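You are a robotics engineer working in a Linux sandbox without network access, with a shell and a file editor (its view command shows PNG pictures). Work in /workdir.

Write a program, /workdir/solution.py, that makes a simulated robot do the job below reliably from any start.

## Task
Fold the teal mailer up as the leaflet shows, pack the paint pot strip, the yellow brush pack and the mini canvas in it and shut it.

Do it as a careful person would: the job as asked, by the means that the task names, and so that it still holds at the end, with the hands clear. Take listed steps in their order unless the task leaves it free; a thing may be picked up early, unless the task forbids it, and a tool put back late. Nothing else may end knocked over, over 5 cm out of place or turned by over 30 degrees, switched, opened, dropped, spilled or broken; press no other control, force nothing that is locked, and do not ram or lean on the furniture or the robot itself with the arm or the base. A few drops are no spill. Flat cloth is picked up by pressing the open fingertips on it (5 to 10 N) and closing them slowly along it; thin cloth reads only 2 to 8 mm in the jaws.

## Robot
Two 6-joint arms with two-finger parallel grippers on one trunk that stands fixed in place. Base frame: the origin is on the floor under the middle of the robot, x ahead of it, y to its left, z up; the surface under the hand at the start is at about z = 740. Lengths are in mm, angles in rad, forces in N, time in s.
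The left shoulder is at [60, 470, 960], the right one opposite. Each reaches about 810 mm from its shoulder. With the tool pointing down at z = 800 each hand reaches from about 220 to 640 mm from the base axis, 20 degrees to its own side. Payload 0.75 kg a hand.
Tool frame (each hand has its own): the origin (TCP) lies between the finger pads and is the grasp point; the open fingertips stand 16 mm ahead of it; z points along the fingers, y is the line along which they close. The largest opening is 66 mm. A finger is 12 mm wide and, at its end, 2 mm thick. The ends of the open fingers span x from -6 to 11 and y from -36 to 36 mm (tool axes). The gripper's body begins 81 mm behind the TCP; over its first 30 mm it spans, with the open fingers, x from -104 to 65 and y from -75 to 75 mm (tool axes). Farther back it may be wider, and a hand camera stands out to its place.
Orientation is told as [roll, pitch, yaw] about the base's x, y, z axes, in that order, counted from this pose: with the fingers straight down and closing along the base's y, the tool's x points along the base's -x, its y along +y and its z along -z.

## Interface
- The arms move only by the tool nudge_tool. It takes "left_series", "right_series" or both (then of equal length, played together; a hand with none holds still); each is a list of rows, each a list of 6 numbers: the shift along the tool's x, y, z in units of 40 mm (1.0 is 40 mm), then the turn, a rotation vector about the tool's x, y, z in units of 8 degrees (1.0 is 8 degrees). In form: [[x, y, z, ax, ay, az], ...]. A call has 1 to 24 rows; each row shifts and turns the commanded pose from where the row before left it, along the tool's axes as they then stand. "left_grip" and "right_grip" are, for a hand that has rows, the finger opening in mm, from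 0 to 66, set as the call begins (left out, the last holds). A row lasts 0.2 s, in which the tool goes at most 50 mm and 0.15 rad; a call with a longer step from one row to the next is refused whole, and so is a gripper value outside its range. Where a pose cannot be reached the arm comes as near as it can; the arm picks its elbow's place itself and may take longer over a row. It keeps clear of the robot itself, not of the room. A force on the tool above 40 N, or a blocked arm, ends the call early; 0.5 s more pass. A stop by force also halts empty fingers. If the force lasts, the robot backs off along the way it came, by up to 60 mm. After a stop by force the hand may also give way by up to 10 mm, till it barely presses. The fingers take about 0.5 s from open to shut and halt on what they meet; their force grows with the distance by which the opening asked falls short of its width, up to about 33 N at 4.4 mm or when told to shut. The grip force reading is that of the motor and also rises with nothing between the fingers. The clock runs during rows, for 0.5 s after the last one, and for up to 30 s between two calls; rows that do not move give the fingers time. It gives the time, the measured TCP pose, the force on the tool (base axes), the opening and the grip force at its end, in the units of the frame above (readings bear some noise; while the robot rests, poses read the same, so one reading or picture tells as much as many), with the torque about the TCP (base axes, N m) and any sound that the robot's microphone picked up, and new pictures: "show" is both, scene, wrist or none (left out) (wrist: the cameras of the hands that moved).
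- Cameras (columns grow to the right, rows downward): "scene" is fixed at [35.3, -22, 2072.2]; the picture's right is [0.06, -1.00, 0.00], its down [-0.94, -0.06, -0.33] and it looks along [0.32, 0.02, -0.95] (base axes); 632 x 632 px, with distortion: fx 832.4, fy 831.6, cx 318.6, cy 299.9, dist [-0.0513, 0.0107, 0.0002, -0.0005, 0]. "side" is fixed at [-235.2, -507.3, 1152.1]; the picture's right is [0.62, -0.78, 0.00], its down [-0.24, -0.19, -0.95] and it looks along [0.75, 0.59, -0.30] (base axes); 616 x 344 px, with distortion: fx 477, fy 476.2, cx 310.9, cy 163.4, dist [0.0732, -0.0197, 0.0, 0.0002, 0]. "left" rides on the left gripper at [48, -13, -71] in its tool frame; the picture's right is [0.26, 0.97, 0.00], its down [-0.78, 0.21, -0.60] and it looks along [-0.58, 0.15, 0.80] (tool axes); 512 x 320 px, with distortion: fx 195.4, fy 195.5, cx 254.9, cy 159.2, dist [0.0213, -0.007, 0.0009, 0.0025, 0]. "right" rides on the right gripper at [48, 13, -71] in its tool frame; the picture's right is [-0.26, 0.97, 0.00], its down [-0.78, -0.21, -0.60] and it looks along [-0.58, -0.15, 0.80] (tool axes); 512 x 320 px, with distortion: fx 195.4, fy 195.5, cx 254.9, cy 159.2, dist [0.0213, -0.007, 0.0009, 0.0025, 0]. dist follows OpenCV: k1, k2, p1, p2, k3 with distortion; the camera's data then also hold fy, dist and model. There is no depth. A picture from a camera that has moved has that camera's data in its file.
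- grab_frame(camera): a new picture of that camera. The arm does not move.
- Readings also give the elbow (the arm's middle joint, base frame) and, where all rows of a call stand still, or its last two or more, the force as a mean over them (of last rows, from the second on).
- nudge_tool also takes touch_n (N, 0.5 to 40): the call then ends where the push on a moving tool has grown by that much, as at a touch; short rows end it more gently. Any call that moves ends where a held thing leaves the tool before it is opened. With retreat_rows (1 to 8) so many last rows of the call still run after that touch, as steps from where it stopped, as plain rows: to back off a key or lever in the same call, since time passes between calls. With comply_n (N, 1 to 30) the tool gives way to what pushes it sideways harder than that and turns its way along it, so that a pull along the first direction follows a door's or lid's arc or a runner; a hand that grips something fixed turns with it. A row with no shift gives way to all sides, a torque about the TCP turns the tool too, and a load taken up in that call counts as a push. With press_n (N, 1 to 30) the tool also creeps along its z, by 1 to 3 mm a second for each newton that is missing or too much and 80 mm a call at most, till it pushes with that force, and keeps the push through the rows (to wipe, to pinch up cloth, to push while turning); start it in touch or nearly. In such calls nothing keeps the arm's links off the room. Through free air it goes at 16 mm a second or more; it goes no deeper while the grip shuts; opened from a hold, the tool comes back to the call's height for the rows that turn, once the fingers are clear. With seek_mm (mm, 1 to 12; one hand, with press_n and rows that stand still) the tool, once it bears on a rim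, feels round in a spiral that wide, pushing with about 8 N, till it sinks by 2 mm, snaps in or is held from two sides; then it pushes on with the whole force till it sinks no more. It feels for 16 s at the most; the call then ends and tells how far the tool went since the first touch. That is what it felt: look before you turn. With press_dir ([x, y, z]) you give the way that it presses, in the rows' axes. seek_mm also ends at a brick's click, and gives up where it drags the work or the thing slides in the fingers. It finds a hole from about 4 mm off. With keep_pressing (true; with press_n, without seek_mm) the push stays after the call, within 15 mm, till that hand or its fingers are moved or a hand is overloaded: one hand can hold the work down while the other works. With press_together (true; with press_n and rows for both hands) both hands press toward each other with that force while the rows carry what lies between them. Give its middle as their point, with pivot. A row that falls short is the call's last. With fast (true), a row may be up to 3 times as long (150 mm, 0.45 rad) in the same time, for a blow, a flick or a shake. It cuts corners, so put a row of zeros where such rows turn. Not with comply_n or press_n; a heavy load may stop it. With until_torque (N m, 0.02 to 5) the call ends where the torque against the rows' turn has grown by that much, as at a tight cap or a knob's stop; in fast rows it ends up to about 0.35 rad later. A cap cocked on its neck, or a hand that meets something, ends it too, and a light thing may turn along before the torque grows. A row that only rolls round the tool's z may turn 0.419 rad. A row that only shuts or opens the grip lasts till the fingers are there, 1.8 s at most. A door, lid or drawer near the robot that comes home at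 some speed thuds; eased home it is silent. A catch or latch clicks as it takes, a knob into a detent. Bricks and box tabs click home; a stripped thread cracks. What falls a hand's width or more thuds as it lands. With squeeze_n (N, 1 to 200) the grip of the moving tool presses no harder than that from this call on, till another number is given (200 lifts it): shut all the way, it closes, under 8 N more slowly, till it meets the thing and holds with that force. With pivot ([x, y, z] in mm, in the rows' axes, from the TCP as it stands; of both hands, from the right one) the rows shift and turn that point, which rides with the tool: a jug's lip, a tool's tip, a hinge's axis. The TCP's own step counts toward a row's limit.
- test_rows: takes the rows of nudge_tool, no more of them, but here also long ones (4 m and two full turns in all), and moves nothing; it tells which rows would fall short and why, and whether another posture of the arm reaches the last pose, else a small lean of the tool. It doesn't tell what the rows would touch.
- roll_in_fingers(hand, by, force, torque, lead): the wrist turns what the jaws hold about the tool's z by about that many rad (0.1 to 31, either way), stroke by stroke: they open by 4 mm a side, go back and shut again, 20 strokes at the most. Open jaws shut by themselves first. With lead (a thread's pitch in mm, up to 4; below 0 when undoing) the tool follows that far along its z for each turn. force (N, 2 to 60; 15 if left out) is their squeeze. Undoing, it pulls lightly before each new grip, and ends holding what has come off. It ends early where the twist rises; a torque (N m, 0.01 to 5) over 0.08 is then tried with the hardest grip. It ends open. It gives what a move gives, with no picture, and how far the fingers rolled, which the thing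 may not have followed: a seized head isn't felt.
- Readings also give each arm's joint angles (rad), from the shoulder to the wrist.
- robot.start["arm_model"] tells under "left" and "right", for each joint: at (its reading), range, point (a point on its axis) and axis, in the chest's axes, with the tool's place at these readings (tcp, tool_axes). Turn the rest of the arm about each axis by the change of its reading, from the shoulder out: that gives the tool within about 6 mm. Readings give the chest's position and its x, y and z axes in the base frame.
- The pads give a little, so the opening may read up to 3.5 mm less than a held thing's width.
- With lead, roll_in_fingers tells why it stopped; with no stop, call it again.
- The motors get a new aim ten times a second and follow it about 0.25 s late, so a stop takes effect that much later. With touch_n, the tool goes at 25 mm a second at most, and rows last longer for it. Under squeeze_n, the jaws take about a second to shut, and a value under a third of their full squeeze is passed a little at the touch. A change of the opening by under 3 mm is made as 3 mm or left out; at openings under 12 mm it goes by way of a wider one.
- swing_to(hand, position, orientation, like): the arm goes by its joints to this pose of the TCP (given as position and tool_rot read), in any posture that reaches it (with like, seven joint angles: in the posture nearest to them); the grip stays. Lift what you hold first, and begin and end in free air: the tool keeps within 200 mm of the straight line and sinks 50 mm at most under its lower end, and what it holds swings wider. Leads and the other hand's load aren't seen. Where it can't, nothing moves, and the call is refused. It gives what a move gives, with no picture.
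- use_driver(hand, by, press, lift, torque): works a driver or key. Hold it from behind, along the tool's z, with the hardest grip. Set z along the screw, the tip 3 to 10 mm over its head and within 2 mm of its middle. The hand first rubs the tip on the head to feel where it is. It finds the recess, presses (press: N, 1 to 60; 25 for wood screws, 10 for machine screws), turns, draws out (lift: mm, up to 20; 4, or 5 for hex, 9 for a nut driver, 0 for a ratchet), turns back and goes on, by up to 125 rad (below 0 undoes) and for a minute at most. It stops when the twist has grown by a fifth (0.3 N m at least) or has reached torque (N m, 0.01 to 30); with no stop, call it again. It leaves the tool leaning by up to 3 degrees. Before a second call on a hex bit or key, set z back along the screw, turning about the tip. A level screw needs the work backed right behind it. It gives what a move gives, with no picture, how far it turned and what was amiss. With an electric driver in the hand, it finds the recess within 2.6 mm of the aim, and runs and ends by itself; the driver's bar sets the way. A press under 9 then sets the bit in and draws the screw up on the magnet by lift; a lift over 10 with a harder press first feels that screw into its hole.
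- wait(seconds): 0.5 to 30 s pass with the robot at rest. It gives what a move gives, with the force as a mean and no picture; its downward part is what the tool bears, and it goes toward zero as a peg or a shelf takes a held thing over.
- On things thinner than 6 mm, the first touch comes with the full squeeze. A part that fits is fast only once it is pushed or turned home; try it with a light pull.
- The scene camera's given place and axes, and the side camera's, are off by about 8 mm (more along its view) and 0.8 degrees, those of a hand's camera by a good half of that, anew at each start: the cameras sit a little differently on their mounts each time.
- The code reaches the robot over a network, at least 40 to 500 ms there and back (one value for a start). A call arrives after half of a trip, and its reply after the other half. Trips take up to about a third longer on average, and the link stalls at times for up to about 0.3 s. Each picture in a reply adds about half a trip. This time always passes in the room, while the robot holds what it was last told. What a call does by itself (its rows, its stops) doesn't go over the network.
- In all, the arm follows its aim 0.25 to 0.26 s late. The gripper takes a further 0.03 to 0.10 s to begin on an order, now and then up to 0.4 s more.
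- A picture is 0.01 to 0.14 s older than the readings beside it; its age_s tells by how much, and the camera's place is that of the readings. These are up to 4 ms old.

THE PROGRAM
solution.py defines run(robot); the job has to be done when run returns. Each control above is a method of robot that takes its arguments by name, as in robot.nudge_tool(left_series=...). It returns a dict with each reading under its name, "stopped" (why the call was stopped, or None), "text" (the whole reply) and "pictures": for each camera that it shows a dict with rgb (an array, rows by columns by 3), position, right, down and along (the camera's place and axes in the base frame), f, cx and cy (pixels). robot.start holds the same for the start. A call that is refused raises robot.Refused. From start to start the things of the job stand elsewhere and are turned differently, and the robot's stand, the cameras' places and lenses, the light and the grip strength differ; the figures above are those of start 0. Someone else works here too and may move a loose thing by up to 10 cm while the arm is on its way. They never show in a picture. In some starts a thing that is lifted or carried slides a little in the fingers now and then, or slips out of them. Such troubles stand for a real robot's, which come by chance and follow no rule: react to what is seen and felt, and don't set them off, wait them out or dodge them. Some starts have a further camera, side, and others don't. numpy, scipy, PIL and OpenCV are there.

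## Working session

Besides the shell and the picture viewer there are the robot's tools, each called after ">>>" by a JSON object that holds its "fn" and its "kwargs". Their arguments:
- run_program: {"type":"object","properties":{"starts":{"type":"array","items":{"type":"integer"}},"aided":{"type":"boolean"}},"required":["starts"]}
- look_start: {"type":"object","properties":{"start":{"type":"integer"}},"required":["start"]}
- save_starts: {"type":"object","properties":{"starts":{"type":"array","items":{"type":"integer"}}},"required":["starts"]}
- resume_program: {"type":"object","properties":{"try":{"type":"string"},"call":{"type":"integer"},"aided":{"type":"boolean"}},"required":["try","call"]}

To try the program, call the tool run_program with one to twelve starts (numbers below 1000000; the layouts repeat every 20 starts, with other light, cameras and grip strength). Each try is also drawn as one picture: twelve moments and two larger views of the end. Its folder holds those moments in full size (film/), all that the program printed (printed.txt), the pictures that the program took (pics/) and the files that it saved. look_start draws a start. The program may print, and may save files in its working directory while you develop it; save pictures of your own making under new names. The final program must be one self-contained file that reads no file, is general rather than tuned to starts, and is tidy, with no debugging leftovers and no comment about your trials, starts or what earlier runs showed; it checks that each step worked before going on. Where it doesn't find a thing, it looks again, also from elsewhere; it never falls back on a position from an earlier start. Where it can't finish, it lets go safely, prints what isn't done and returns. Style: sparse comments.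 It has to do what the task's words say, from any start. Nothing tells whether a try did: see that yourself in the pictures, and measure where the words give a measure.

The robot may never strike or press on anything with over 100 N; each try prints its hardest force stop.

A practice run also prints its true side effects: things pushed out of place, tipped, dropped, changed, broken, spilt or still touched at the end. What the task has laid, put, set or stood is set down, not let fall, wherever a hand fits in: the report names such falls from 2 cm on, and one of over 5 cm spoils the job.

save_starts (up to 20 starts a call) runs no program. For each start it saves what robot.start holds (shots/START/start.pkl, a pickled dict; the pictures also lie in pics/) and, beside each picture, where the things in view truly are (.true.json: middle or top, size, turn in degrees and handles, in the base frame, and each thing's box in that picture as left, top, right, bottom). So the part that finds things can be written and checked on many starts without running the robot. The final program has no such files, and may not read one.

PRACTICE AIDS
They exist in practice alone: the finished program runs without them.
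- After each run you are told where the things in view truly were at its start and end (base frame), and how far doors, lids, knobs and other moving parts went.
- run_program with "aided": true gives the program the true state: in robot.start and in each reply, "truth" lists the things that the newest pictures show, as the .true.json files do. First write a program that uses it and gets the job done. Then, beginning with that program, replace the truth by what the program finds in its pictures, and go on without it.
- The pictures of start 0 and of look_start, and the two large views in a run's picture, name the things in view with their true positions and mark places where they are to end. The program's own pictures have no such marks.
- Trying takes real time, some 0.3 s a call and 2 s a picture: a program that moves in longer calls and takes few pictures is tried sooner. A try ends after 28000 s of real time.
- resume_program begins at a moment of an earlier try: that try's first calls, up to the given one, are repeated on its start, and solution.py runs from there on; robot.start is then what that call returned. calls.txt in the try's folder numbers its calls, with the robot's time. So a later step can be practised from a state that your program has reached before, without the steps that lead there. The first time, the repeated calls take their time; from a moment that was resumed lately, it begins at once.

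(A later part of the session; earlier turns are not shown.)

>>> {"fn": "run_program", "kwargs": {"starts": [36,13,7,0,18], "aided": true}}

```text
start 36: the program ran to its end; ended at 66 s after 25 calls; force stops 0; side effects: kit box lid is still touched; kit box left dust is still touched; picture: runs/043_start36/film.png
truly, at the start (base frame, mm): teal mailer middle [350.0, -20.0, 741.0], turned -93.0 degrees; paint pot strip middle [442.0, 382.0, 749.0], turned 10.0 degrees; teal mailer inside top [354.0, -20.0, 743.0], turned -93.0 degrees; yellow brush pack middle [593.0, -249.0, 748.0], turned 50.0 degrees; mini canvas middle [454.0, -358.0, 748.0], turned 92.0 degrees; teal mailer left outer wall middle [358.0, 113.0, 741.0], turned to 0.0 degrees (shut 90.0, open 0.0); teal mailer left wall top middle [360.0, 146.0, 741.0], turned to 0.0 degrees (shut 90.0, open 0.0); teal mailer right wall top middle [341.0, -185.0, 741.0], turned to 0.0 degrees (shut 90.0, open 0.0); teal mailer right inner wall middle [339.0, -218.0, 741.0], turned to 0.0 degrees (shut 90.0, open 0.0); teal mailer right outer wall middle [343.0, -153.0, 741.0], turned to 0.0 degrees (shut 90.0, open 0.0); teal mailer left front ear middle [268.0, 112.0, 741.0], turned to -0.0 degrees (shut 90.0, open 0.0); teal mailer left inner wall middle [362.0, 178.0, 741.0], turned to 0.0 degrees (shut 90.0, open 0.0); teal mailer right back ear middle [433.0, -152.0, 741.0], turned to 0.0 degrees (shut 90.0, open 0.0); teal mailer left back ear middle [447.0, 102.0, 741.0], turned to 0.0 degrees (shut 90.0, open 0.0); teal mailer right front ear middle [254.0, -142.0, 741.0], turned to -0.0 degrees (shut 90.0, open 0.0); teal mailer front wall middle [260.0, -15.0, 741.0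], turned to 0.0 degrees (shut 90.0, open 0.0)
truly, at the end (base frame, mm): teal mailer middle [351.0, -19.0, 742.0], turned -93.0 degrees; paint pot strip middle [442.0, 382.0, 749.0], turned 10.0 degrees; teal mailer inside top [355.0, -19.0, 743.0], turned -93.0 degrees; yellow brush pack middle [593.0, -249.0, 748.0], turned 50.0 degrees; mini canvas middle [454.0, -358.0, 748.0], turned 92.0 degrees; teal mailer left lid wing middle [539.0, 75.0, 759.0], turned to 53.7 degrees (shut 90.0, open 0.0); teal mailer right lid wing middle [526.0, -143.0, 742.0], turned to 0.2 degrees (shut 90.0, open 0.0); teal mailer lid middle [532.0, -30.0, 741.0], turned to 0.1 degrees (shut 90.0, open 0.0); teal mailer back wall middle [442.0, -24.0, 741.0], turned to -0.0 degrees (shut 90.0, open 0.0); teal mailer right back ear middle [433.0, -151.0, 742.0], turned to 0.1 degrees (shut 90.0, open 0.0); teal mailer left back ear middle [449.0, 103.0, 742.0], turned to 0.1 degrees (shut 90.0, open 0.0); teal mailer tuck flap middle [617.0, -35.0, 741.0], turned to 0.1 degrees (shut 90.0, open 0.0); teal mailer right outer wall middle [343.0, -152.0, 742.0], turned to 0.0 degrees (shut 90.0, open 0.0); teal mailer left outer wall middle [360.0, 114.0, 742.0], turned to 0.0 degrees (shut 90.0, open 0.0); teal mailer right wall top middle [341.0, -184.0, 742.0], turned to -0.0 degrees (shut 90.0, open 0.0); teal mailer left wall top middle [361.0, 147.0, 742.0], turned to -0.0 degrees (shut 90.0, open 0.0)
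truly, parts that move: teal mailer left outer wall turns from 90 (shut) to 0 (open) degrees: 0 at the start, 0 to 0 on the way, 0 at the end; teal mailer left wall top turns from 90 (shut) to 0 (open) degrees: 0 at the start, 0 to 0 on the way, -0 at the end; teal mailer right wall top turns from 90 (shut) to 0 (open) degrees: 0 at the start, 0 to 0 on the way, -0 at the end; teal mailer right inner wall turns from 90 (shut) to 0 (open) degrees: 0 at the start, 0 to 0 on the way, -0 at the end; teal mailer right outer wall turns from 90 (shut) to 0 (open) degrees: 0 at the start, 0 to 0 on the way, 0 at the end; teal mailer left front ear turns from 90 (shut) to 0 (open) degrees: -0 at the start, -0 to -0 on the way, -0 at the end; teal mailer left inner wall turns from 90 (shut) to 0 (open) degrees: 0 at the start, 0 to 0 on the way, -0 at the end; teal mailer right back ear turns from 90 (shut) to 0 (open) degrees: 0 at the start, 0 to 0.1 on the way, 0.1 at the end

start 13: the program ran to its end; ended at 110 s after 42 calls; force stops 0; side effects: kit box lid is still touched; picture: runs/043_start13/film.png
truly, at the start (base frame, mm): teal mailer middle [307.0, -22.0, 741.0], turned -82.0 degrees; paint pot strip middle [467.0, 380.0, 749.0], turned 76.0 degrees; teal mailer inside top [311.0, -22.0, 743.0], turned -82.0 degrees; yellow brush pack middle [541.0, -344.0, 748.0], turned 149.0 degrees; mini canvas middle [347.0, -329.0, 748.0], turned -162.0 degrees; teal mailer left outer wall middle [288.0, 110.0, 741.0], turned to 0.0 degrees (shut 90.0, open 0.0); teal mailer left wall top middle [284.0, 142.0, 741.0], turned to 0.0 degrees (shut 90.0, open 0.0); teal mailer left back ear middle [378.0, 117.0, 741.0], turned to 0.0 degrees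 (shut 90.0, open 0.0); teal mailer left inner wall middle [279.0, 174.0, 741.0], turned to 0.0 degrees (shut 90.0, open 0.0); teal mailer left front ear middle [200.0, 91.0, 741.0], turned to -0.0 degrees (shut 90.0, open 0.0); teal mailer back wall middle [397.0, -9.0, 741.0], turned to -0.0 degrees (shut 90.0, open 0.0); teal mailer left lid wing middle [471.0, 116.0, 741.0], turned to 0.0 degrees (shut 90.0, open 0.0); teal mailer front wall middle [217.0, -35.0, 741.0], turned to 0.0 degrees (shut 90.0, open 0.0); teal mailer lid middle [486.0, 3.0, 741.0], turned to -0.0 degrees (shut 90.0, open 0.0); teal mailer right inner wall middle [335.0, -218.0, 741.0], turned to 0.0 degrees (shut 90.0, open 0.0); teal mailer right wall top middle [331.0, -186.0, 741.0], turned to 0.0 degrees (shut 90.0, open 0.0)
truly, at the end (base frame, mm): teal mailer middle [309.0, -20.0, 742.0], turned -82.0 degrees; paint pot strip middle [467.0, 380.0, 749.0], turned 76.0 degrees; teal mailer inside top [313.0, -19.0, 743.0], turned -82.0 degrees; yellow brush pack middle [541.0, -344.0, 748.0], turned 149.0 degrees; mini canvas middle [347.0, -329.0, 748.0], turned -162.0 degrees; teal mailer lid middle [488.0, 4.0, 741.0], turned to 0.1 degrees (shut 90.0, open 0.0); teal mailer right lid wing middle [504.0, -108.0, 742.0], turned to 0.3 degrees (shut 90.0, open 0.0); teal mailer left lid wing middle [474.0, 111.0, 757.0], turned to 46.6 degrees (shut 90.0, open 0.0); teal mailer back wall middle [399.0, -8.0, 741.0], turned to -0.1 degrees (shut 90.0, open 0.0); teal mailer right back ear middle [415.0, -134.0, 742.0], turned to 0.1 degrees (shut 90.0, open 0.0); teal mailer left back ear middle [381.0, 118.0, 742.0], turned to 0.1 degrees (shut 90.0, open 0.0); teal mailer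 tuck flap middle [573.0, 16.0, 741.0], turned to 0.1 degrees (shut 90.0, open 0.0); teal mailer right outer wall middle [327.0, -152.0, 742.0], turned to 0.0 degrees (shut 90.0, open 0.0); teal mailer left outer wall middle [291.0, 112.0, 742.0], turned to 0.0 degrees (shut 90.0, open 0.0); teal mailer left wall top middle [286.0, 144.0, 742.0], turned to -0.0 degrees (shut 90.0, open 0.0); teal mailer right wall top middle [331.0, -184.0, 742.0], turned to -0.0 degrees (shut 90.0, open 0.0)
truly, parts that move: teal mailer left outer wall turns from 90 (shut) to 0 (open) degrees: 0 at the start, 0 to 0 on the way, 0 at the end; teal mailer left wall top turns from 90 (shut) to 0 (open) degrees: 0 at the start, 0 to 0 on the way, -0 at the end; teal mailer left back ear turns from 90 (shut) to 0 (open) degrees: 0 at the start, 0 to 0.1 on the way, 0.1 at the end; teal mailer left inner wall turns from 90 (shut) to 0 (open) degrees: 0 at the start, 0 to 0 on the way, -0 at the end; teal mailer left front ear turns from 90 (shut) to 0 (open) degrees: -0 at the start, -0 to -0 on the way, -0 at the end; teal mailer back wall turns from 90 (shut) to 0 (open) degrees: -0 at the start, -0.1 to -0 on the way, -0.1 at the end; teal mailer left lid wing turns from 90 (shut) to 0 (open) degrees: 0 at the start, 0 to 82.2 on the way, 46.6 at the end; teal mailer front wall turns from 90 (shut) to 0 (open) degrees: 0 at the start, 0 to 0 on the way, 0 at the end
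40 snap box [ 2.2  1.7 -0.2] t0 z1 llw=82
42 snap box [ 2.2  1.7 -0.2] t0 z1 llw=47

start 7: the program ran to its end; ended at 89 s after 31 calls; force stops 0; side effects: kit box lid is still touched; picture: runs/043_start7/film.png
truly, at the start (base frame, mm): teal mailer middle [312.0, -65.0, 741.0], turned -94.0 degrees; paint pot strip middle [402.0, 263.0, 749.0], turned 17.0 degrees; teal mailer inside top [316.0, -65.0, 743.0], turned -94.0 degrees; yellow brush pack middle [558.0, -398.0, 748.0], turned -39.0 degrees; mini canvas middle [417.0, -304.0, 748.0], turned -58.0 degrees; teal mailer left front ear middle [231.0, 68.0, 741.0], turned to -0.0 degrees (shut 90.0, open 0.0); teal mailer left outer wall middle [321.0, 68.0, 741.0], turned to 0.0 degrees (shut 90.0, open 0.0); teal mailer right lid wing middle [485.0, -191.0, 741.0], turned to 0.0 degrees (shut 90.0, open 0.0); teal mailer left wall top middle [324.0, 100.0, 741.0], turned to 0.0 degrees (shut 90.0, open 0.0); teal mailer right back ear middle [393.0, -198.0, 741.0], turned to 0.0 degrees (shut 90.0, open 0.0); teal mailer right inner wall middle [298.0, -263.0, 741.0], turned to 0.0 degrees (shut 90.0, open 0.0); teal mailer left inner wall middle [326.0, 133.0, 741.0], turned to 0.0 degrees (shut 90.0, open 0.0); teal mailer front wall middle [222.0, -59.0, 741.0], turned to 0.0 degrees (shut 90.0, open 0.0); teal mailer right wall top middle [300.0, -230.0, 741.0], turned to 0.0 degrees (shut 90.0, open 0.0); teal mailer left back ear middle [410.0, 56.0, 741.0], turned to 0.0 degrees (shut 90.0, open 0.0); teal mailer right outer wall middle [303.0, -198.0, 741.0], turned to 0.0 degrees (shut 90.0, open 0.0)
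truly, at the end (base frame, mm): teal mailer middle [313.0, -64.0, 742.0], turned -94.0 degrees; paint pot strip middle [402.0, 263.0, 749.0], turned 17.0 degrees; teal mailer inside top [317.0, -64.0, 743.0], turned -94.0 degrees; yellow brush pack middle [558.0, -398.0, 748.0], turned -39.0 degrees; mini canvas middle [417.0, -304.0, 748.0], turned -58.0 degrees; teal mailer left lid wing middle [502.0, 37.0, 741.0], turned to 0.0 degrees (shut 90.0, open 0.0); teal mailer lid middle [493.0, -77.0, 741.0], turned to 0.1 degrees (shut 90.0, open 0.0); teal mailer right lid wing middle [487.0, -190.0, 742.0], turned to 0.2 degrees (shut 90.0, open 0.0); teal mailer back wall middle [404.0, -70.0, 741.0], turned to -0.1 degrees (shut 90.0, open 0.0); teal mailer left back ear middle [411.0, 57.0, 742.0], turned to 0.0 degrees (shut 90.0, open 0.0); teal mailer right back ear middle [394.0, -197.0, 742.0], turned to 0.1 degrees (shut 90.0, open 0.0); teal mailer tuck flap middle [579.0, -83.0, 741.0], turned to 0.0 degrees (shut 90.0, open 0.0); teal mailer right outer wall middle [304.0, -197.0, 741.0], turned to 0.0 degrees (shut 90.0, open 0.0); teal mailer left outer wall middle [322.0, 69.0, 742.0], turned to 0.0 degrees (shut 90.0, open 0.0); teal mailer left wall top middle [325.0, 101.0, 742.0], turned to 0.0 degrees (shut 90.0, open 0.0); teal mailer left inner wall middle [327.0, 134.0, 742.0], turned to 0.0 degrees (shut 90.0, open 0.0)
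truly, parts that move: teal mailer left front ear turns from 90 (shut) to 0 (open) degrees: -0 at the start, -0 to -0 on the way, -0 at the end; teal mailer left outer wall turns from 90 (shut) to 0 (open) degrees: 0 at the start, 0 to 0 on the way, 0 at the end; teal mailer right lid wing turns from 90 (shut) to 0 (open) degrees: 0 at the start, 0 to 0.2 on the way, 0.2 at the end; teal mailer left wall top turns from 90 (shut) to 0 (open) degrees: 0 at the start, 0 to 0 on the way, 0 at the end; teal mailer right back ear turns from 90 (shut) to 0 (open) degrees: 0 at the start, 0 to 0.1 on the way, 0.1 at the end; teal mailer right inner wall turns from 90 (shut) to 0 (open) degrees: 0 at the start, 0 to 0 on the way, -0 at the end; teal mailer left inner wall turns from 90 (shut) to 0 (open) degrees: 0 at the start, 0 to 0 on the way, 0 at the end; teal mailer front wall turns from 90 (shut) to 0 (open) degrees: 0 at the start, 0 to 0 on the way, 0 at the end

start 0: the program ran to its end; ended at 110 s after 42 calls; force stops 0; side effects: kit box lid is still touched; picture: runs/043_start0/film.png
truly, at the start (base frame, mm): teal mailer middle [363.0, 41.0, 741.0], turned -96.0 degrees; paint pot strip middle [504.0, 285.0, 749.0], turned -47.0 degrees; teal mailer inside top [367.0, 40.0, 743.0], turned -96.0 degrees; yellow brush pack middle [616.0, -268.0, 748.0], turned -93.0 degrees; mini canvas middle [518.0, -208.0, 748.0], turned -7.0 degrees; teal mailer left front ear middle [288.0, 177.0, 741.0], turned to -0.0 degrees (shut 90.0, open 0.0); teal mailer left outer wall middle [378.0, 173.0, 741.0], turned to 0.0 degrees (shut 90.0, open 0.0); teal mailer left wall top middle [382.0, 205.0, 741.0], turned to 0.0 degrees (shut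 90.0, open 0.0); teal mailer front wall middle [273.0, 51.0, 741.0], turned to 0.0 degrees (shut 90.0, open 0.0); teal mailer left inner wall middle [386.0, 238.0, 741.0], turned to 0.0 degrees (shut 90.0, open 0.0); teal mailer right front ear middle [260.0, -76.0, 741.0], turned to -0.0 degrees (shut 90.0, open 0.0); teal mailer left back ear middle [467.0, 157.0, 741.0], turned to 0.0 degrees (shut 90.0, open 0.0); teal mailer right wall top middle [345.0, -124.0, 741.0], turned to 0.0 degrees (shut 90.0, open 0.0); teal mailer right outer wall middle [348.0, -92.0, 741.0], turned to 0.0 degrees (shut 90.0, open 0.0); teal mailer right inner wall middle [341.0, -156.0, 741.0], turned to 0.0 degrees (shut 90.0, open 0.0); teal mailer back wall middle [454.0, 30.0, 741.0], turned to -0.0 degrees (shut 90.0, open 0.0)
truly, at the end (base frame, mm): teal mailer middle [364.0, 40.0, 742.0], turned -97.0 degrees; paint pot strip middle [504.0, 285.0, 749.0], turned -47.0 degrees; teal mailer inside top [368.0, 40.0, 743.0], turned -97.0 degrees; yellow brush pack middle [616.0, -268.0, 748.0], turned -93.0 degrees; mini canvas middle [518.0, -208.0, 748.0], turned -7.0 degrees; teal mailer right lid wing middle [531.0, -93.0, 742.0], turned to 0.3 degrees (shut 90.0, open 0.0); teal mailer lid middle [543.0, 20.0, 741.0], turned to 0.1 degrees (shut 90.0, open 0.0); teal mailer left lid wing middle [557.0, 125.0, 758.0], turned to 48.4 degrees (shut 90.0, open 0.0); teal mailer back wall middle [454.0, 30.0, 741.0], turned to -0.1 degrees (shut 90.0, open 0.0); teal mailer right back ear middle [439.0, -96.0, 742.0], turned to 0.1 degrees (shut 90.0, open 0.0); teal mailer left back ear middle [468.0, 157.0, 742.0], turned to 0.1 degrees (shut 90.0, open 0.0); teal mailer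 tuck flap middle [628.0, 10.0, 741.0], turned to 0.1 degrees (shut 90.0, open 0.0); teal mailer right outer wall middle [349.0, -92.0, 742.0], turned to 0.0 degrees (shut 90.0, open 0.0); teal mailer left outer wall middle [379.0, 173.0, 742.0], turned to 0.0 degrees (shut 90.0, open 0.0); teal mailer left wall top middle [383.0, 205.0, 742.0], turned to -0.0 degrees (shut 90.0, open 0.0); teal mailer right wall top middle [345.0, -124.0, 742.0], turned to -0.0 degrees (shut 90.0, open 0.0)
truly, parts that move: teal mailer left front ear turns from 90 (shut) to 0 (open) degrees: -0 at the start, -0 to -0 on the way, -0 at the end; teal mailer left outer wall turns from 90 (shut) to 0 (open) degrees: 0 at the start, 0 to 0 on the way, 0 at the end; teal mailer left wall top turns from 90 (shut) to 0 (open) degrees: 0 at the start, 0 to 0 on the way, -0 at the end; teal mailer front wall turns from 90 (shut) to 0 (open) degrees: 0 at the start, 0 to 0 on the way, 0 at the end; teal mailer left inner wall turns from 90 (shut) to 0 (open) degrees: 0 at the start, 0 to 0 on the way, -0 at the end; teal mailer right front ear turns from 90 (shut) to 0 (open) degrees: -0 at the start, -0 to -0 on the way, -0 at the end; teal mailer left back ear turns from 90 (shut) to 0 (open) degrees: 0 at the start, 0 to 0.1 on the way, 0.1 at the end; teal mailer right wall top turns from 90 (shut) to 0 (open) degrees: 0 at the start, 0 to 0 on the way, -0 at the end
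40 snap box [ 0.8 -0.6 -0.5] t0 z1 llw=85
42 snap box [ 0.8 -0.6 -0.5] t0 z1 llw=48

start 18: the program ran to its end; ended at 109 s after 43 calls; force stops 0; side effects: kit box lid is still touched; picture: runs/043_start18/film.png
truly, at the start (base frame, mm): teal mailer middle [296.0, -3.0, 741.0], turned -87.0 degrees; paint pot strip middle [330.0, 306.0, 749.0], turned 127.0 degrees; teal mailer inside top [300.0, -3.0, 743.0], turned -87.0 degrees; yellow brush pack middle [543.0, -291.0, 748.0], turned 88.0 degrees; mini canvas middle [455.0, -252.0, 748.0], turned -152.0 degrees; teal mailer left back ear middle [378.0, 129.0, 741.0], turned to 0.0 degrees (shut 90.0, open 0.0); teal mailer left outer wall middle [288.0, 130.0, 741.0], turned to 0.0 degrees (shut 90.0, open 0.0); teal mailer back wall middle [387.0, 2.0, 741.0], turned to -0.0 degrees (shut 90.0, open 0.0); teal mailer left wall top middle [286.0, 162.0, 741.0], turned to 0.0 degrees (shut 90.0, open 0.0); teal mailer left lid wing middle [471.0, 121.0, 741.0], turned to 0.0 degrees (shut 90.0, open 0.0); teal mailer left inner wall middle [284.0, 195.0, 741.0], turned to 0.0 degrees (shut 90.0, open 0.0); teal mailer lid middle [476.0, 8.0, 741.0], turned to -0.0 degrees (shut 90.0, open 0.0); teal mailer left front ear middle [199.0, 119.0, 741.0], turned to -0.0 degrees (shut 90.0, open 0.0); teal mailer front wall middle [205.0, -9.0, 741.0], turned to 0.0 degrees (shut 90.0, open 0.0); teal mailer right inner wall middle [308.0, -201.0, 741.0], turned to 0.0 degrees (shut 90.0, open 0.0); teal mailer right wall top middle [306.0, -169.0, 741.0], turned to 0.0 degrees (shut 90.0, open 0.0)
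truly, at the end (base frame, mm): teal mailer middle [296.0, -3.0, 742.0], turned -87.0 degrees; paint pot strip middle [330.0, 306.0, 749.0], turned 127.0 degrees; teal mailer inside top [300.0, -3.0, 743.0], turned -87.0 degrees; yellow brush pack middle [543.0, -291.0, 748.0], turned 88.0 degrees; mini canvas middle [455.0, -252.0, 748.0], turned -152.0 degrees; teal mailer right lid wing middle [484.0, -106.0, 742.0], turned to 0.3 degrees (shut 90.0, open 0.0); teal mailer left lid wing middle [471.0, 114.0, 758.0], turned to 49.3 degrees (shut 90.0, open 0.0); teal mailer lid middle [476.0, 7.0, 741.0], turned to 0.1 degrees (shut 90.0, open 0.0); teal mailer back wall middle [387.0, 2.0, 741.0], turned to -0.1 degrees (shut 90.0, open 0.0); teal mailer right back ear middle [393.0, -125.0, 742.0], turned to 0.1 degrees (shut 90.0, open 0.0); teal mailer left back ear middle [378.0, 129.0, 742.0], turned to 0.1 degrees (shut 90.0, open 0.0); teal mailer tuck flap middle [562.0, 12.0, 741.0], turned to 0.1 degrees (shut 90.0, open 0.0); teal mailer right outer wall middle [304.0, -136.0, 742.0], turned to 0.0 degrees (shut 90.0, open 0.0); teal mailer left outer wall middle [288.0, 130.0, 742.0], turned to -0.0 degrees (shut 90.0, open 0.0); teal mailer left wall top middle [287.0, 163.0, 742.0], turned to -0.0 degrees (shut 90.0, open 0.0); teal mailer right wall top middle [306.0, -169.0, 742.0], turned to -0.0 degrees (shut 90.0, open 0.0)
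truly, parts that move: teal mailer left back ear turns from 90 (shut) to 0 (open) degrees: 0 at the start, 0 to 0.1 on the way, 0.1 at the end; teal mailer left outer wall turns from 90 (shut) to 0 (open) degrees: 0 at the start, 0 to 0 on the way, -0 at the end; teal mailer back wall turns from 90 (shut) to 0 (open) degrees: -0 at the start, -0.1 to -0 on the way, -0.1 at the end; teal mailer left wall top turns from 90 (shut) to 0 (open) degrees: 0 at the start, 0 to 0 on the way, -0 at the end; teal mailer left lid wing turns from 90 (shut) to 0 (open) degrees: 0 at the start, 0 to 86.6 on the way, 49.3 at the end; teal mailer left inner wall turns from 90 (shut) to 0 (open) degrees: 0 at the start, 0 to 0 on the way, -0 at the end; teal mailer lid turns from 90 (shut) to 0 (open) degrees: -0 at the start, -0 to 0.1 on the way, 0.1 at the end; teal mailer left front ear turns from 90 (shut) to 0 (open) degrees: -0 at the start, -0 to -0 on the way, -0 at the end
41 snap box [ 0.   0.2 -0.4] t0 z1 llw=87
43 snap box [ 0.   0.2 -0.4] t0 z1 llw=49
```

```bash
cd /workdir; for r in runs/04[3-7]_*; do echo $r; grep -E "snap|hold|STOP|Error|Failed" $r/lines.txt | tail -4 | cut -c1-150; done
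```

```text
runs/043_start0
25 snap box [0. 0. 0.] t0 z0 
30 hold R [165.3 -50.5   5.6] e[ 0.1 -0.1 -0.2] F[ 2  4 22] w0 | box [1.3 0.5 0.2] t0 z1 
40 snap box [ 0.8 -0.6 -0.5] t0 z1 llw=85
42 snap box [ 0.8 -0.6 -0.5] t0 z1 llw=48
runs/043_start13
25 snap box [0. 0. 0.] t0 z0 
30 hold R [165.7 -49.8   6.6] e[-0.1 -0.  -0.2] F[ 3  1 22] w0 | box [1.5 1.1 0.1] t0 z1 
40 snap box [ 2.2  1.7 -0.2] t0 z1 llw=82
42 snap box [ 2.2  1.7 -0.2] t0 z1 llw=47
runs/043_start18
25 snap box [0. 0. 0.] t0 z0 
31 hold R [165.3 -50.7   5.3] e[ 0.1  0.1 -0.3] F[ 3  3 19] w0 | box [ 0.1  0.6 -0. ] t0 z1 
41 snap box [ 0.   0.2 -0.4] t0 z1 llw=87
43 snap box [ 0.   0.2 -0.4] t0 z1 llw=49
runs/043_start36
18 hold R [166.1 -51.7   7. ] e[-0.1 -0.3  0.3] F[ 0  1 18] w0 | box [0.7 1.  0. ] t0 z1 
    j.move(against(j, a, ps[1:]), step=30, hold=0, **k)
    raise Failed('a pose is out of the %s arm\'s reach' % arm.name)
<run_path>.Failed: a pose is out of the left arm's reach
runs/043_start7
25 snap box [0. 0. 0.] t0 z0 
29 hold R [166.1 -49.    6. ] e[ 0.1 -0.1 -0.1] F[ 0 -1 20] w0 | box [0.9 1.  0. ] t0 z1 
    raise Failed('a pose is out of the %s arm\'s reach' % arm.name)
<run_path>.Failed: a pose is out of the left arm's reach
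```

```bash
cd /workdir && ls . src dev runs | head -150 && cat src/a_core.py
```

```text
.:
dev
pics
runs
shots
solution.py
src
start0
tmp

dev:
base0.py
base1.py
dry.py
e1.py
e2.py
e3.py
e4.py
e5.py
hand.py
kin0.py
mk
mont.py
opt.py
prim.py
scan.py
stages.py
vis0.py
x1.py
x10.py
x11.py
x12.py
x13.py
x14.py
x15.py
x16.py
x17.py
x18.py
x19.py
x2.py
x20.py
x21.py
x22.py
x23.py
x24.py
x3.py
x4.py
x5.py
x6.py
x7.py
x8.py
x9.py

runs:
002_start16
003_start16
004_start16
005_start16
006_start13
006_start16
006_start5
006_start7
007_start16
007_start7
008_start16
008_start3
008_start7
009_start16
010_start16
011_start16
012_start16
013_start16
014_start16
015_start16
016_start16
017_start16
018_start16
019_start16
020_start16
021_start16
022_start16
023_start16
024_start16
025_start16
026_start16
027_start16
028_start16
029_start16
030_start16
031_start16
032_start16
033_start16
034_start16
035_start16
036_start16
037_start16
038_start16
039_start16
040_start16
041_start16
042_start16
043_start0
043_start13
043_start18
043_start36
043_start7

src:
a_core.py
b_vision.py
c_job.py
dbg.py
import re

import cv2
import numpy as np
from scipy.optimize import least_squares
from scipy.spatial.transform import Rotation

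TABLE = 740.0
DOWN = np.diag([-1.0, 1.0, -1.0])
TIP = np.array([2.5, 0.0, 16.0])
UPPER, CRANK, FORE, HAND = 300.0, 59.55, 300.0, 199.7
Q_MIN = np.array([-3.0, -1.78, 0.3, -3.0, -1.8, -3.0])
Q_MAX = np.array([3.0, 1.2, 3.05, 3.0, 2.15, 3.0])
STIFFNESS = np.array([120.0, 265.0, 230.0, 100.0, 120.0, 40.0]) * 1000
SAG, SAG_AT_REST = np.array([0, -0.16, -0.15, -0.67, -0.43, 0]), np.array([0, -0.12, -0.28, 0, 0.08, 0])
FRICTION, FRICTION_PER_LOAD = np.array([0.25, 0.23, 0.4, 0.07, 0.04, 0.25]), np.array([0, 0.08, 0, 0.27, 0.3, 0])
UPRIGHT = np.array([0.7, 0.4, 1.6, 0, 0.9, 0])
CAL_SIGMA = np.r_[np.radians([2, 1.5, 1.5, 3, 3, 3]), [9.0] * 3, [7.0] * 3, np.radians([0.7] * 3)]


class Failed(Exception):
    pass


def vec(*a):
    return np.array(a, float)


def norm(v):
    return float(np.linalg.norm(v))


def unit(v):
    return np.asarray(v, float) / (norm(v) + 1e-12)


def expm(w):
    return cv2.Rodrigues(np.asarray(w, float))[0]


def logm(R):
    return Rotation.from_matrix(R).as_rotvec()


def turn(axis, rad):
    c, s = np.cos(rad), np.sin(rad)
    if axis == 0:
        return np.array([[1, 0, 0], [0, c, -s], [0, s, c]])
    if axis == 1:
        return np.array([[c, 0, s], [0, 1, 0], [-s, 0, c]])
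    return np.array([[c, -s, 0], [s, c, 0], [0, 0, 1]])


def rx(deg):
    return turn(0, np.radians(deg))


def ry(deg):
    return turn(1, np.radians(deg))


def rz(deg):
    return turn(2, np.radians(deg))


def chain(side, q):
    """TCP, tool axes, and a point and direction of each joint axis."""
    shoulder = vec(60, 470 * side, 960)
    A = turn(2, -side * q[0])
    B = A @ turn(1, q[1])
    C = B @ turn(1, q[2])
    D = C @ turn(2, -side * q[3])
    E = D @ turn(1, q[4])
    R = E @ turn(2, -side * q[5])
    elbow = shoulder + B @ vec(CRANK, 0, UPPER)
    wrist = elbow + C[:, 2] * FORE
    points = np.array([shoulder, shoulder, elbow, wrist, wrist, wrist])
    axes = np.array([-side * A[:, 2], A[:, 1], B[:, 1], -side * C[:, 2], D[:, 1], -side * E[:, 2]])
    return wrist + R[:, 2] * HAND, R, points, axes


def gravity_load(R, points, axes):
    """Torque of the links' weight about each joint, N m."""
    hand = 64 * R[:, 2]
    fore = hand + 1.03 * (points[3] - points[2])
    upper = fore + 1.66 * (points[2] - points[1])
    return np.sum(np.cross([upper, upper, fore, hand, hand, hand], [0, 0, -0.00981]) * axes, 1)


def inverse(side, p, R, near):
    """Joint angles for a TCP pose, or None beyond reach."""
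    w = p - R[:, 2] * HAND - vec(60, 470 * side, 960)
    upper, crank = np.hypot(UPPER, CRANK), np.arctan2(CRANK, UPPER)
    c = (w @ w - upper ** 2 - FORE ** 2) / (2 * upper * FORE)
    if abs(c) > 1:
        return None
    bend = np.arccos(c)
    q0 = -side * np.arctan2(w[1], w[0])
    q1 = np.arctan2(np.hypot(w[0], w[1]), w[2]) - np.arctan2(FORE * np.sin(bend), upper + FORE * c) - crank
    N = (turn(2, -side * q0) @ turn(1, q1 + bend + crank)).T @ R
    f = 1 if near[4] > 0 else -1
    q = vec(q0, q1, bend + crank, -side * np.arctan2(f * N[1, 2], f * N[0, 2]),
            f * np.arccos(np.clip(N[2, 2], -1, 1)), -side * np.arctan2(f * N[2, 1], -f * N[2, 0]))
    q[[3, 5]] = near[[3, 5]] + (q[[3, 5]] - near[[3, 5]] + np.pi) % (2 * np.pi) - np.pi
    return q


class Pose:
    """Place of the fingertips' middle, tool axes, and the force that the tips are to exert."""

    def __init__(self, p, R, force=(0, 0, 0)):
        self.p, self.R, self.force = vec(*p), R, vec(*force)

    def shifted(self, d):
        return Pose(self.p + d, self.R, self.force)

    def pushing(self, force):
        return Pose(self.p, self.R, force)

    def toward(self, other, t):
        return Pose(self.p + (other.p - self.p) * t, self.R @ expm(logm(self.R.T @ other.R) * t),
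                    self.force + (other.force - self.force) * t)


class Arm:
    """One arm, with its calibration (joint zeros, shoulder shift, camera mount) and its friction."""

    def __init__(self, name, start):
        self.name, self.side = name, 1 if name == 'left' else -1
        self.cal = np.zeros(15)
        self.lag = np.zeros((2, 6))
        self.read(start)
        p, R = chain(self.side, self.q)[:2]
        picture = start['pictures'][name]
        self.mount = R.T @ (picture['position'] - p), R.T @ camera_axes(picture)
        self.restart(self.q)

    def read(self, reply):
        self.joints = np.array(reply[self.name + '_joint angles'])
        R = Rotation.from_euler('xyz', reply[self.name + '_tool_rot']).as_matrix() @ DOWN
        coarse = np.delete(self.joints, 2)
        q = inverse(self.side, vec(*reply[self.name + '_position']), R, coarse)
        self.q = q if q is not None and np.abs(q - coarse).max() < 0.01 else coarse
        self.width = reply[self.name + '_width']
        self.felt = vec(*reply.get(self.name + '_mean force', reply[self.name + '_contact_force']))

    def restart(self, command):
        self.command, self.aim, self.way = command, self.q, np.zeros(6)
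        self.goal = self.pose()

    def pose(self, q=None, cal=None):
        cal = self.cal if cal is None else cal
        p, R = chain(self.side, (self.q if q is None else q) + cal[:6])[:2]
        return Pose(p + cal[6:9] + R @ TIP, R)

    def solve(self, pose, near=None):
        near = self.q if near is None else near
        q = inverse(self.side, pose.p - pose.R @ TIP - self.cal[6:9], pose.R, near + self.cal[:6])
        if q is None or np.any(q - self.cal[:6] < Q_MIN) or np.any(q - self.cal[:6] > Q_MAX):
            return None
        return q - self.cal[:6]

    def route(self, *poses):
        """Straight legs for the tips, on which the hand turns as the joints would have it."""
        path, last = [], self.goal
        for pose in poses:
            a, b = self.solve(last, UPRIGHT), self.solve(pose, UPRIGHT)
            if a is None or b is None:
                raise Failed('a pose is out of the %s arm\'s reach' % self.name)
            n = int(np.abs(b - a)[3:].max() / 0.3) + 1
            path += [Pose(last.p + (pose.p - last.p) * k / n, self.pose(a + (b - a) * k / n).R)
                     for k in range(1, n)] + [pose]
            last = pose
        return path

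    def camera_pose(self, q, cal=None):
        cal = self.cal if cal is None else cal
        tool = self.pose(q, cal)
        return tool.p + tool.R @ (self.mount[0] + cal[9:12] - TIP), tool.R @ expm(cal[12:]) @ self.mount[1]

    def joints_of(self, picture):
        R = camera_axes(picture) @ self.mount[1].T
        q = inverse(self.side, picture['position'] - R @ self.mount[0], R, self.q)
        return self.q if q is None else q

    def row_to(self, pose, near):
        """The row that leads to a pose, with the joints' friction and give allowed for."""
        q = self.solve(pose, near)
        if q is None:
            raise Failed('a pose is out of the %s arm\'s reach' % self.name)
        p, R, points, axes = chain(self.side, q)
        aim = q + np.cross(axes, p + R @ TIP - points) @ pose.force / STIFFNESS
        moved = np.abs(aim - self.aim) > 4e-4
        self.way = np.where(moved, np.sign(aim - self.aim), self.way)
        self.aim = np.where(moved, aim, self.aim)
        load = gravity_load(R, points, axes)
        lag = SAG * load + SAG_AT_REST + self.way * (FRICTION + FRICTION_PER_LOAD * np.abs(load))
        command = aim + np.radians(lag) + np.where(self.way > 0, self.lag[1], self.lag[0]) * np.abs(self.way)
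        p0, R0 = chain(self.side, self.command)[:2]
        p1, R1 = chain(self.side, command)[:2]
        self.command = command
        return q, np.r_[R0.T @ (p1 - p0) / 40, logm(R0.T @ R1) / np.radians(8)].tolist()

    def learn(self):
        """After a free move: what is left of the error is friction."""
        error = np.clip(self.aim - self.q, -0.006, 0.006)
        for k, way in enumerate((-1, 1)):
            self.lag[k] = np.clip(self.lag[k] + error * np.where(self.way == way, 0.35, 0.15), -0.025, 0.025)
        self.aim = np.where(error * self.way < -2e-3, self.q, self.aim)


def camera_axes(picture):
    u, _, vt = np.linalg.svd(np.array([picture['right'], picture['down'], picture['along']]).T)
    return u @ vt


class Rig:
    """Moves both arms along paths that are given in true space."""

    def __init__(self, robot):
        self.robot = robot
        self.left, self.right = Arm('left', robot.start), Arm('right', robot.start)
        self.arms = self.left, self.right
        self.heard = ''

    def call(self, name, **args):
        reply = getattr(self.robot, name)(**args)
        if 'left_position' in reply:
            for arm in self.arms:
                arm.read(reply)
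        self.heard += ' '.join(line for line in reply['text'].splitlines() if line.startswith('heard'))
        return reply

    def swing(self, arm, pose):
        """Sets the command outright, so that it is known exactly."""
        q = arm.q if pose is None else arm.solve(pose)
        p, R = chain(arm.side, q)[:2]
        self.call('swing_to', hand=arm.name, position=p.tolist(), like=np.insert(q, 2, 0).tolist(),
                  orientation=Rotation.from_matrix(R @ DOWN).as_euler('xyz').tolist())
        arm.restart(q)

    def move(self, paths, step=25.0, grip=None, free=False, hold=1, loosely=3, **args):
        """Plays the paths (lists of poses) together. Returns the last reply."""
        paths = {arm: [arm.goal] + (path if isinstance(path, list) else [path]) for arm, path in paths.items()}
        poses = {arm: [] for arm in paths}
        for k in range(1, max(map(len, paths.values()))):
            legs = {arm: (path[min(k - 1, len(path) - 1)], path[min(k, len(path) - 1)]) for arm, path in paths.items()}
            n = int(np.ceil(max(max(1, norm(b.p - a.p) / step, norm(b.force - a.force) / 5,
                                    norm(logm(a.R.T @ b.R)) / min(0.1, step * 0.012)) for a, b in legs.values())))
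            for arm, (a, b) in legs.items():
                poses[arm] += [a.toward(b, (i + 1) / n) for i in range(n)]
        for arm in paths:
            q = arm.q
            for pose in poses[arm]:
                q = arm.solve(pose, q)
                if q is None:
                    raise Failed('a pose is out of the %s arm\'s reach' % arm.name)
            poses[arm] += poses[arm][-1:] * hold
        for arm, opening in (grip or {}).items():
            args[arm.name + '_grip'] = float(opening)
        show = args.pop('show', None)
        first, total = 0, len(poses[arm])
        while first < total:
            rows = {}
            for arm in paths:
                q, rows[arm.name + '_series'] = arm.q, []
                for arm.goal in poses[arm][first:first + 24]:
                    q, row = arm.row_to(arm.goal, q)
                    rows[arm.name + '_series'].append(row)
            if show and first + 24 >= total:
                rows['show'] = show
            reply = self.call('nudge_tool', **rows, **args)
            if not reply['stopped']:
                first += 24
                continue
            for arm in paths:
                arm.restart(arm.q)
            row = re.search(r'row (\d+).*held thing left', reply['stopped'])
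            if not (row and loosely):
                return reply
            first = min(first + max(int(row.group(1)) - 1, 0), total - 1)
            loosely -= 1
        for arm in paths:
            if free is True or free is arm:
                arm.learn()
        return reply

    def reach(self, paths, tolerance=1.6, **args):
        """A move through free air that is corrected until the tips are in place."""
        reply = self.move(paths, free=True, **args)
        for _ in range(3):
            off = {arm: arm.goal for arm in paths if norm(arm.goal.p - arm.pose().p) > tolerance}
            if not off or reply['stopped']:
                break
            reply = self.move(off, free=True)
        return reply
```

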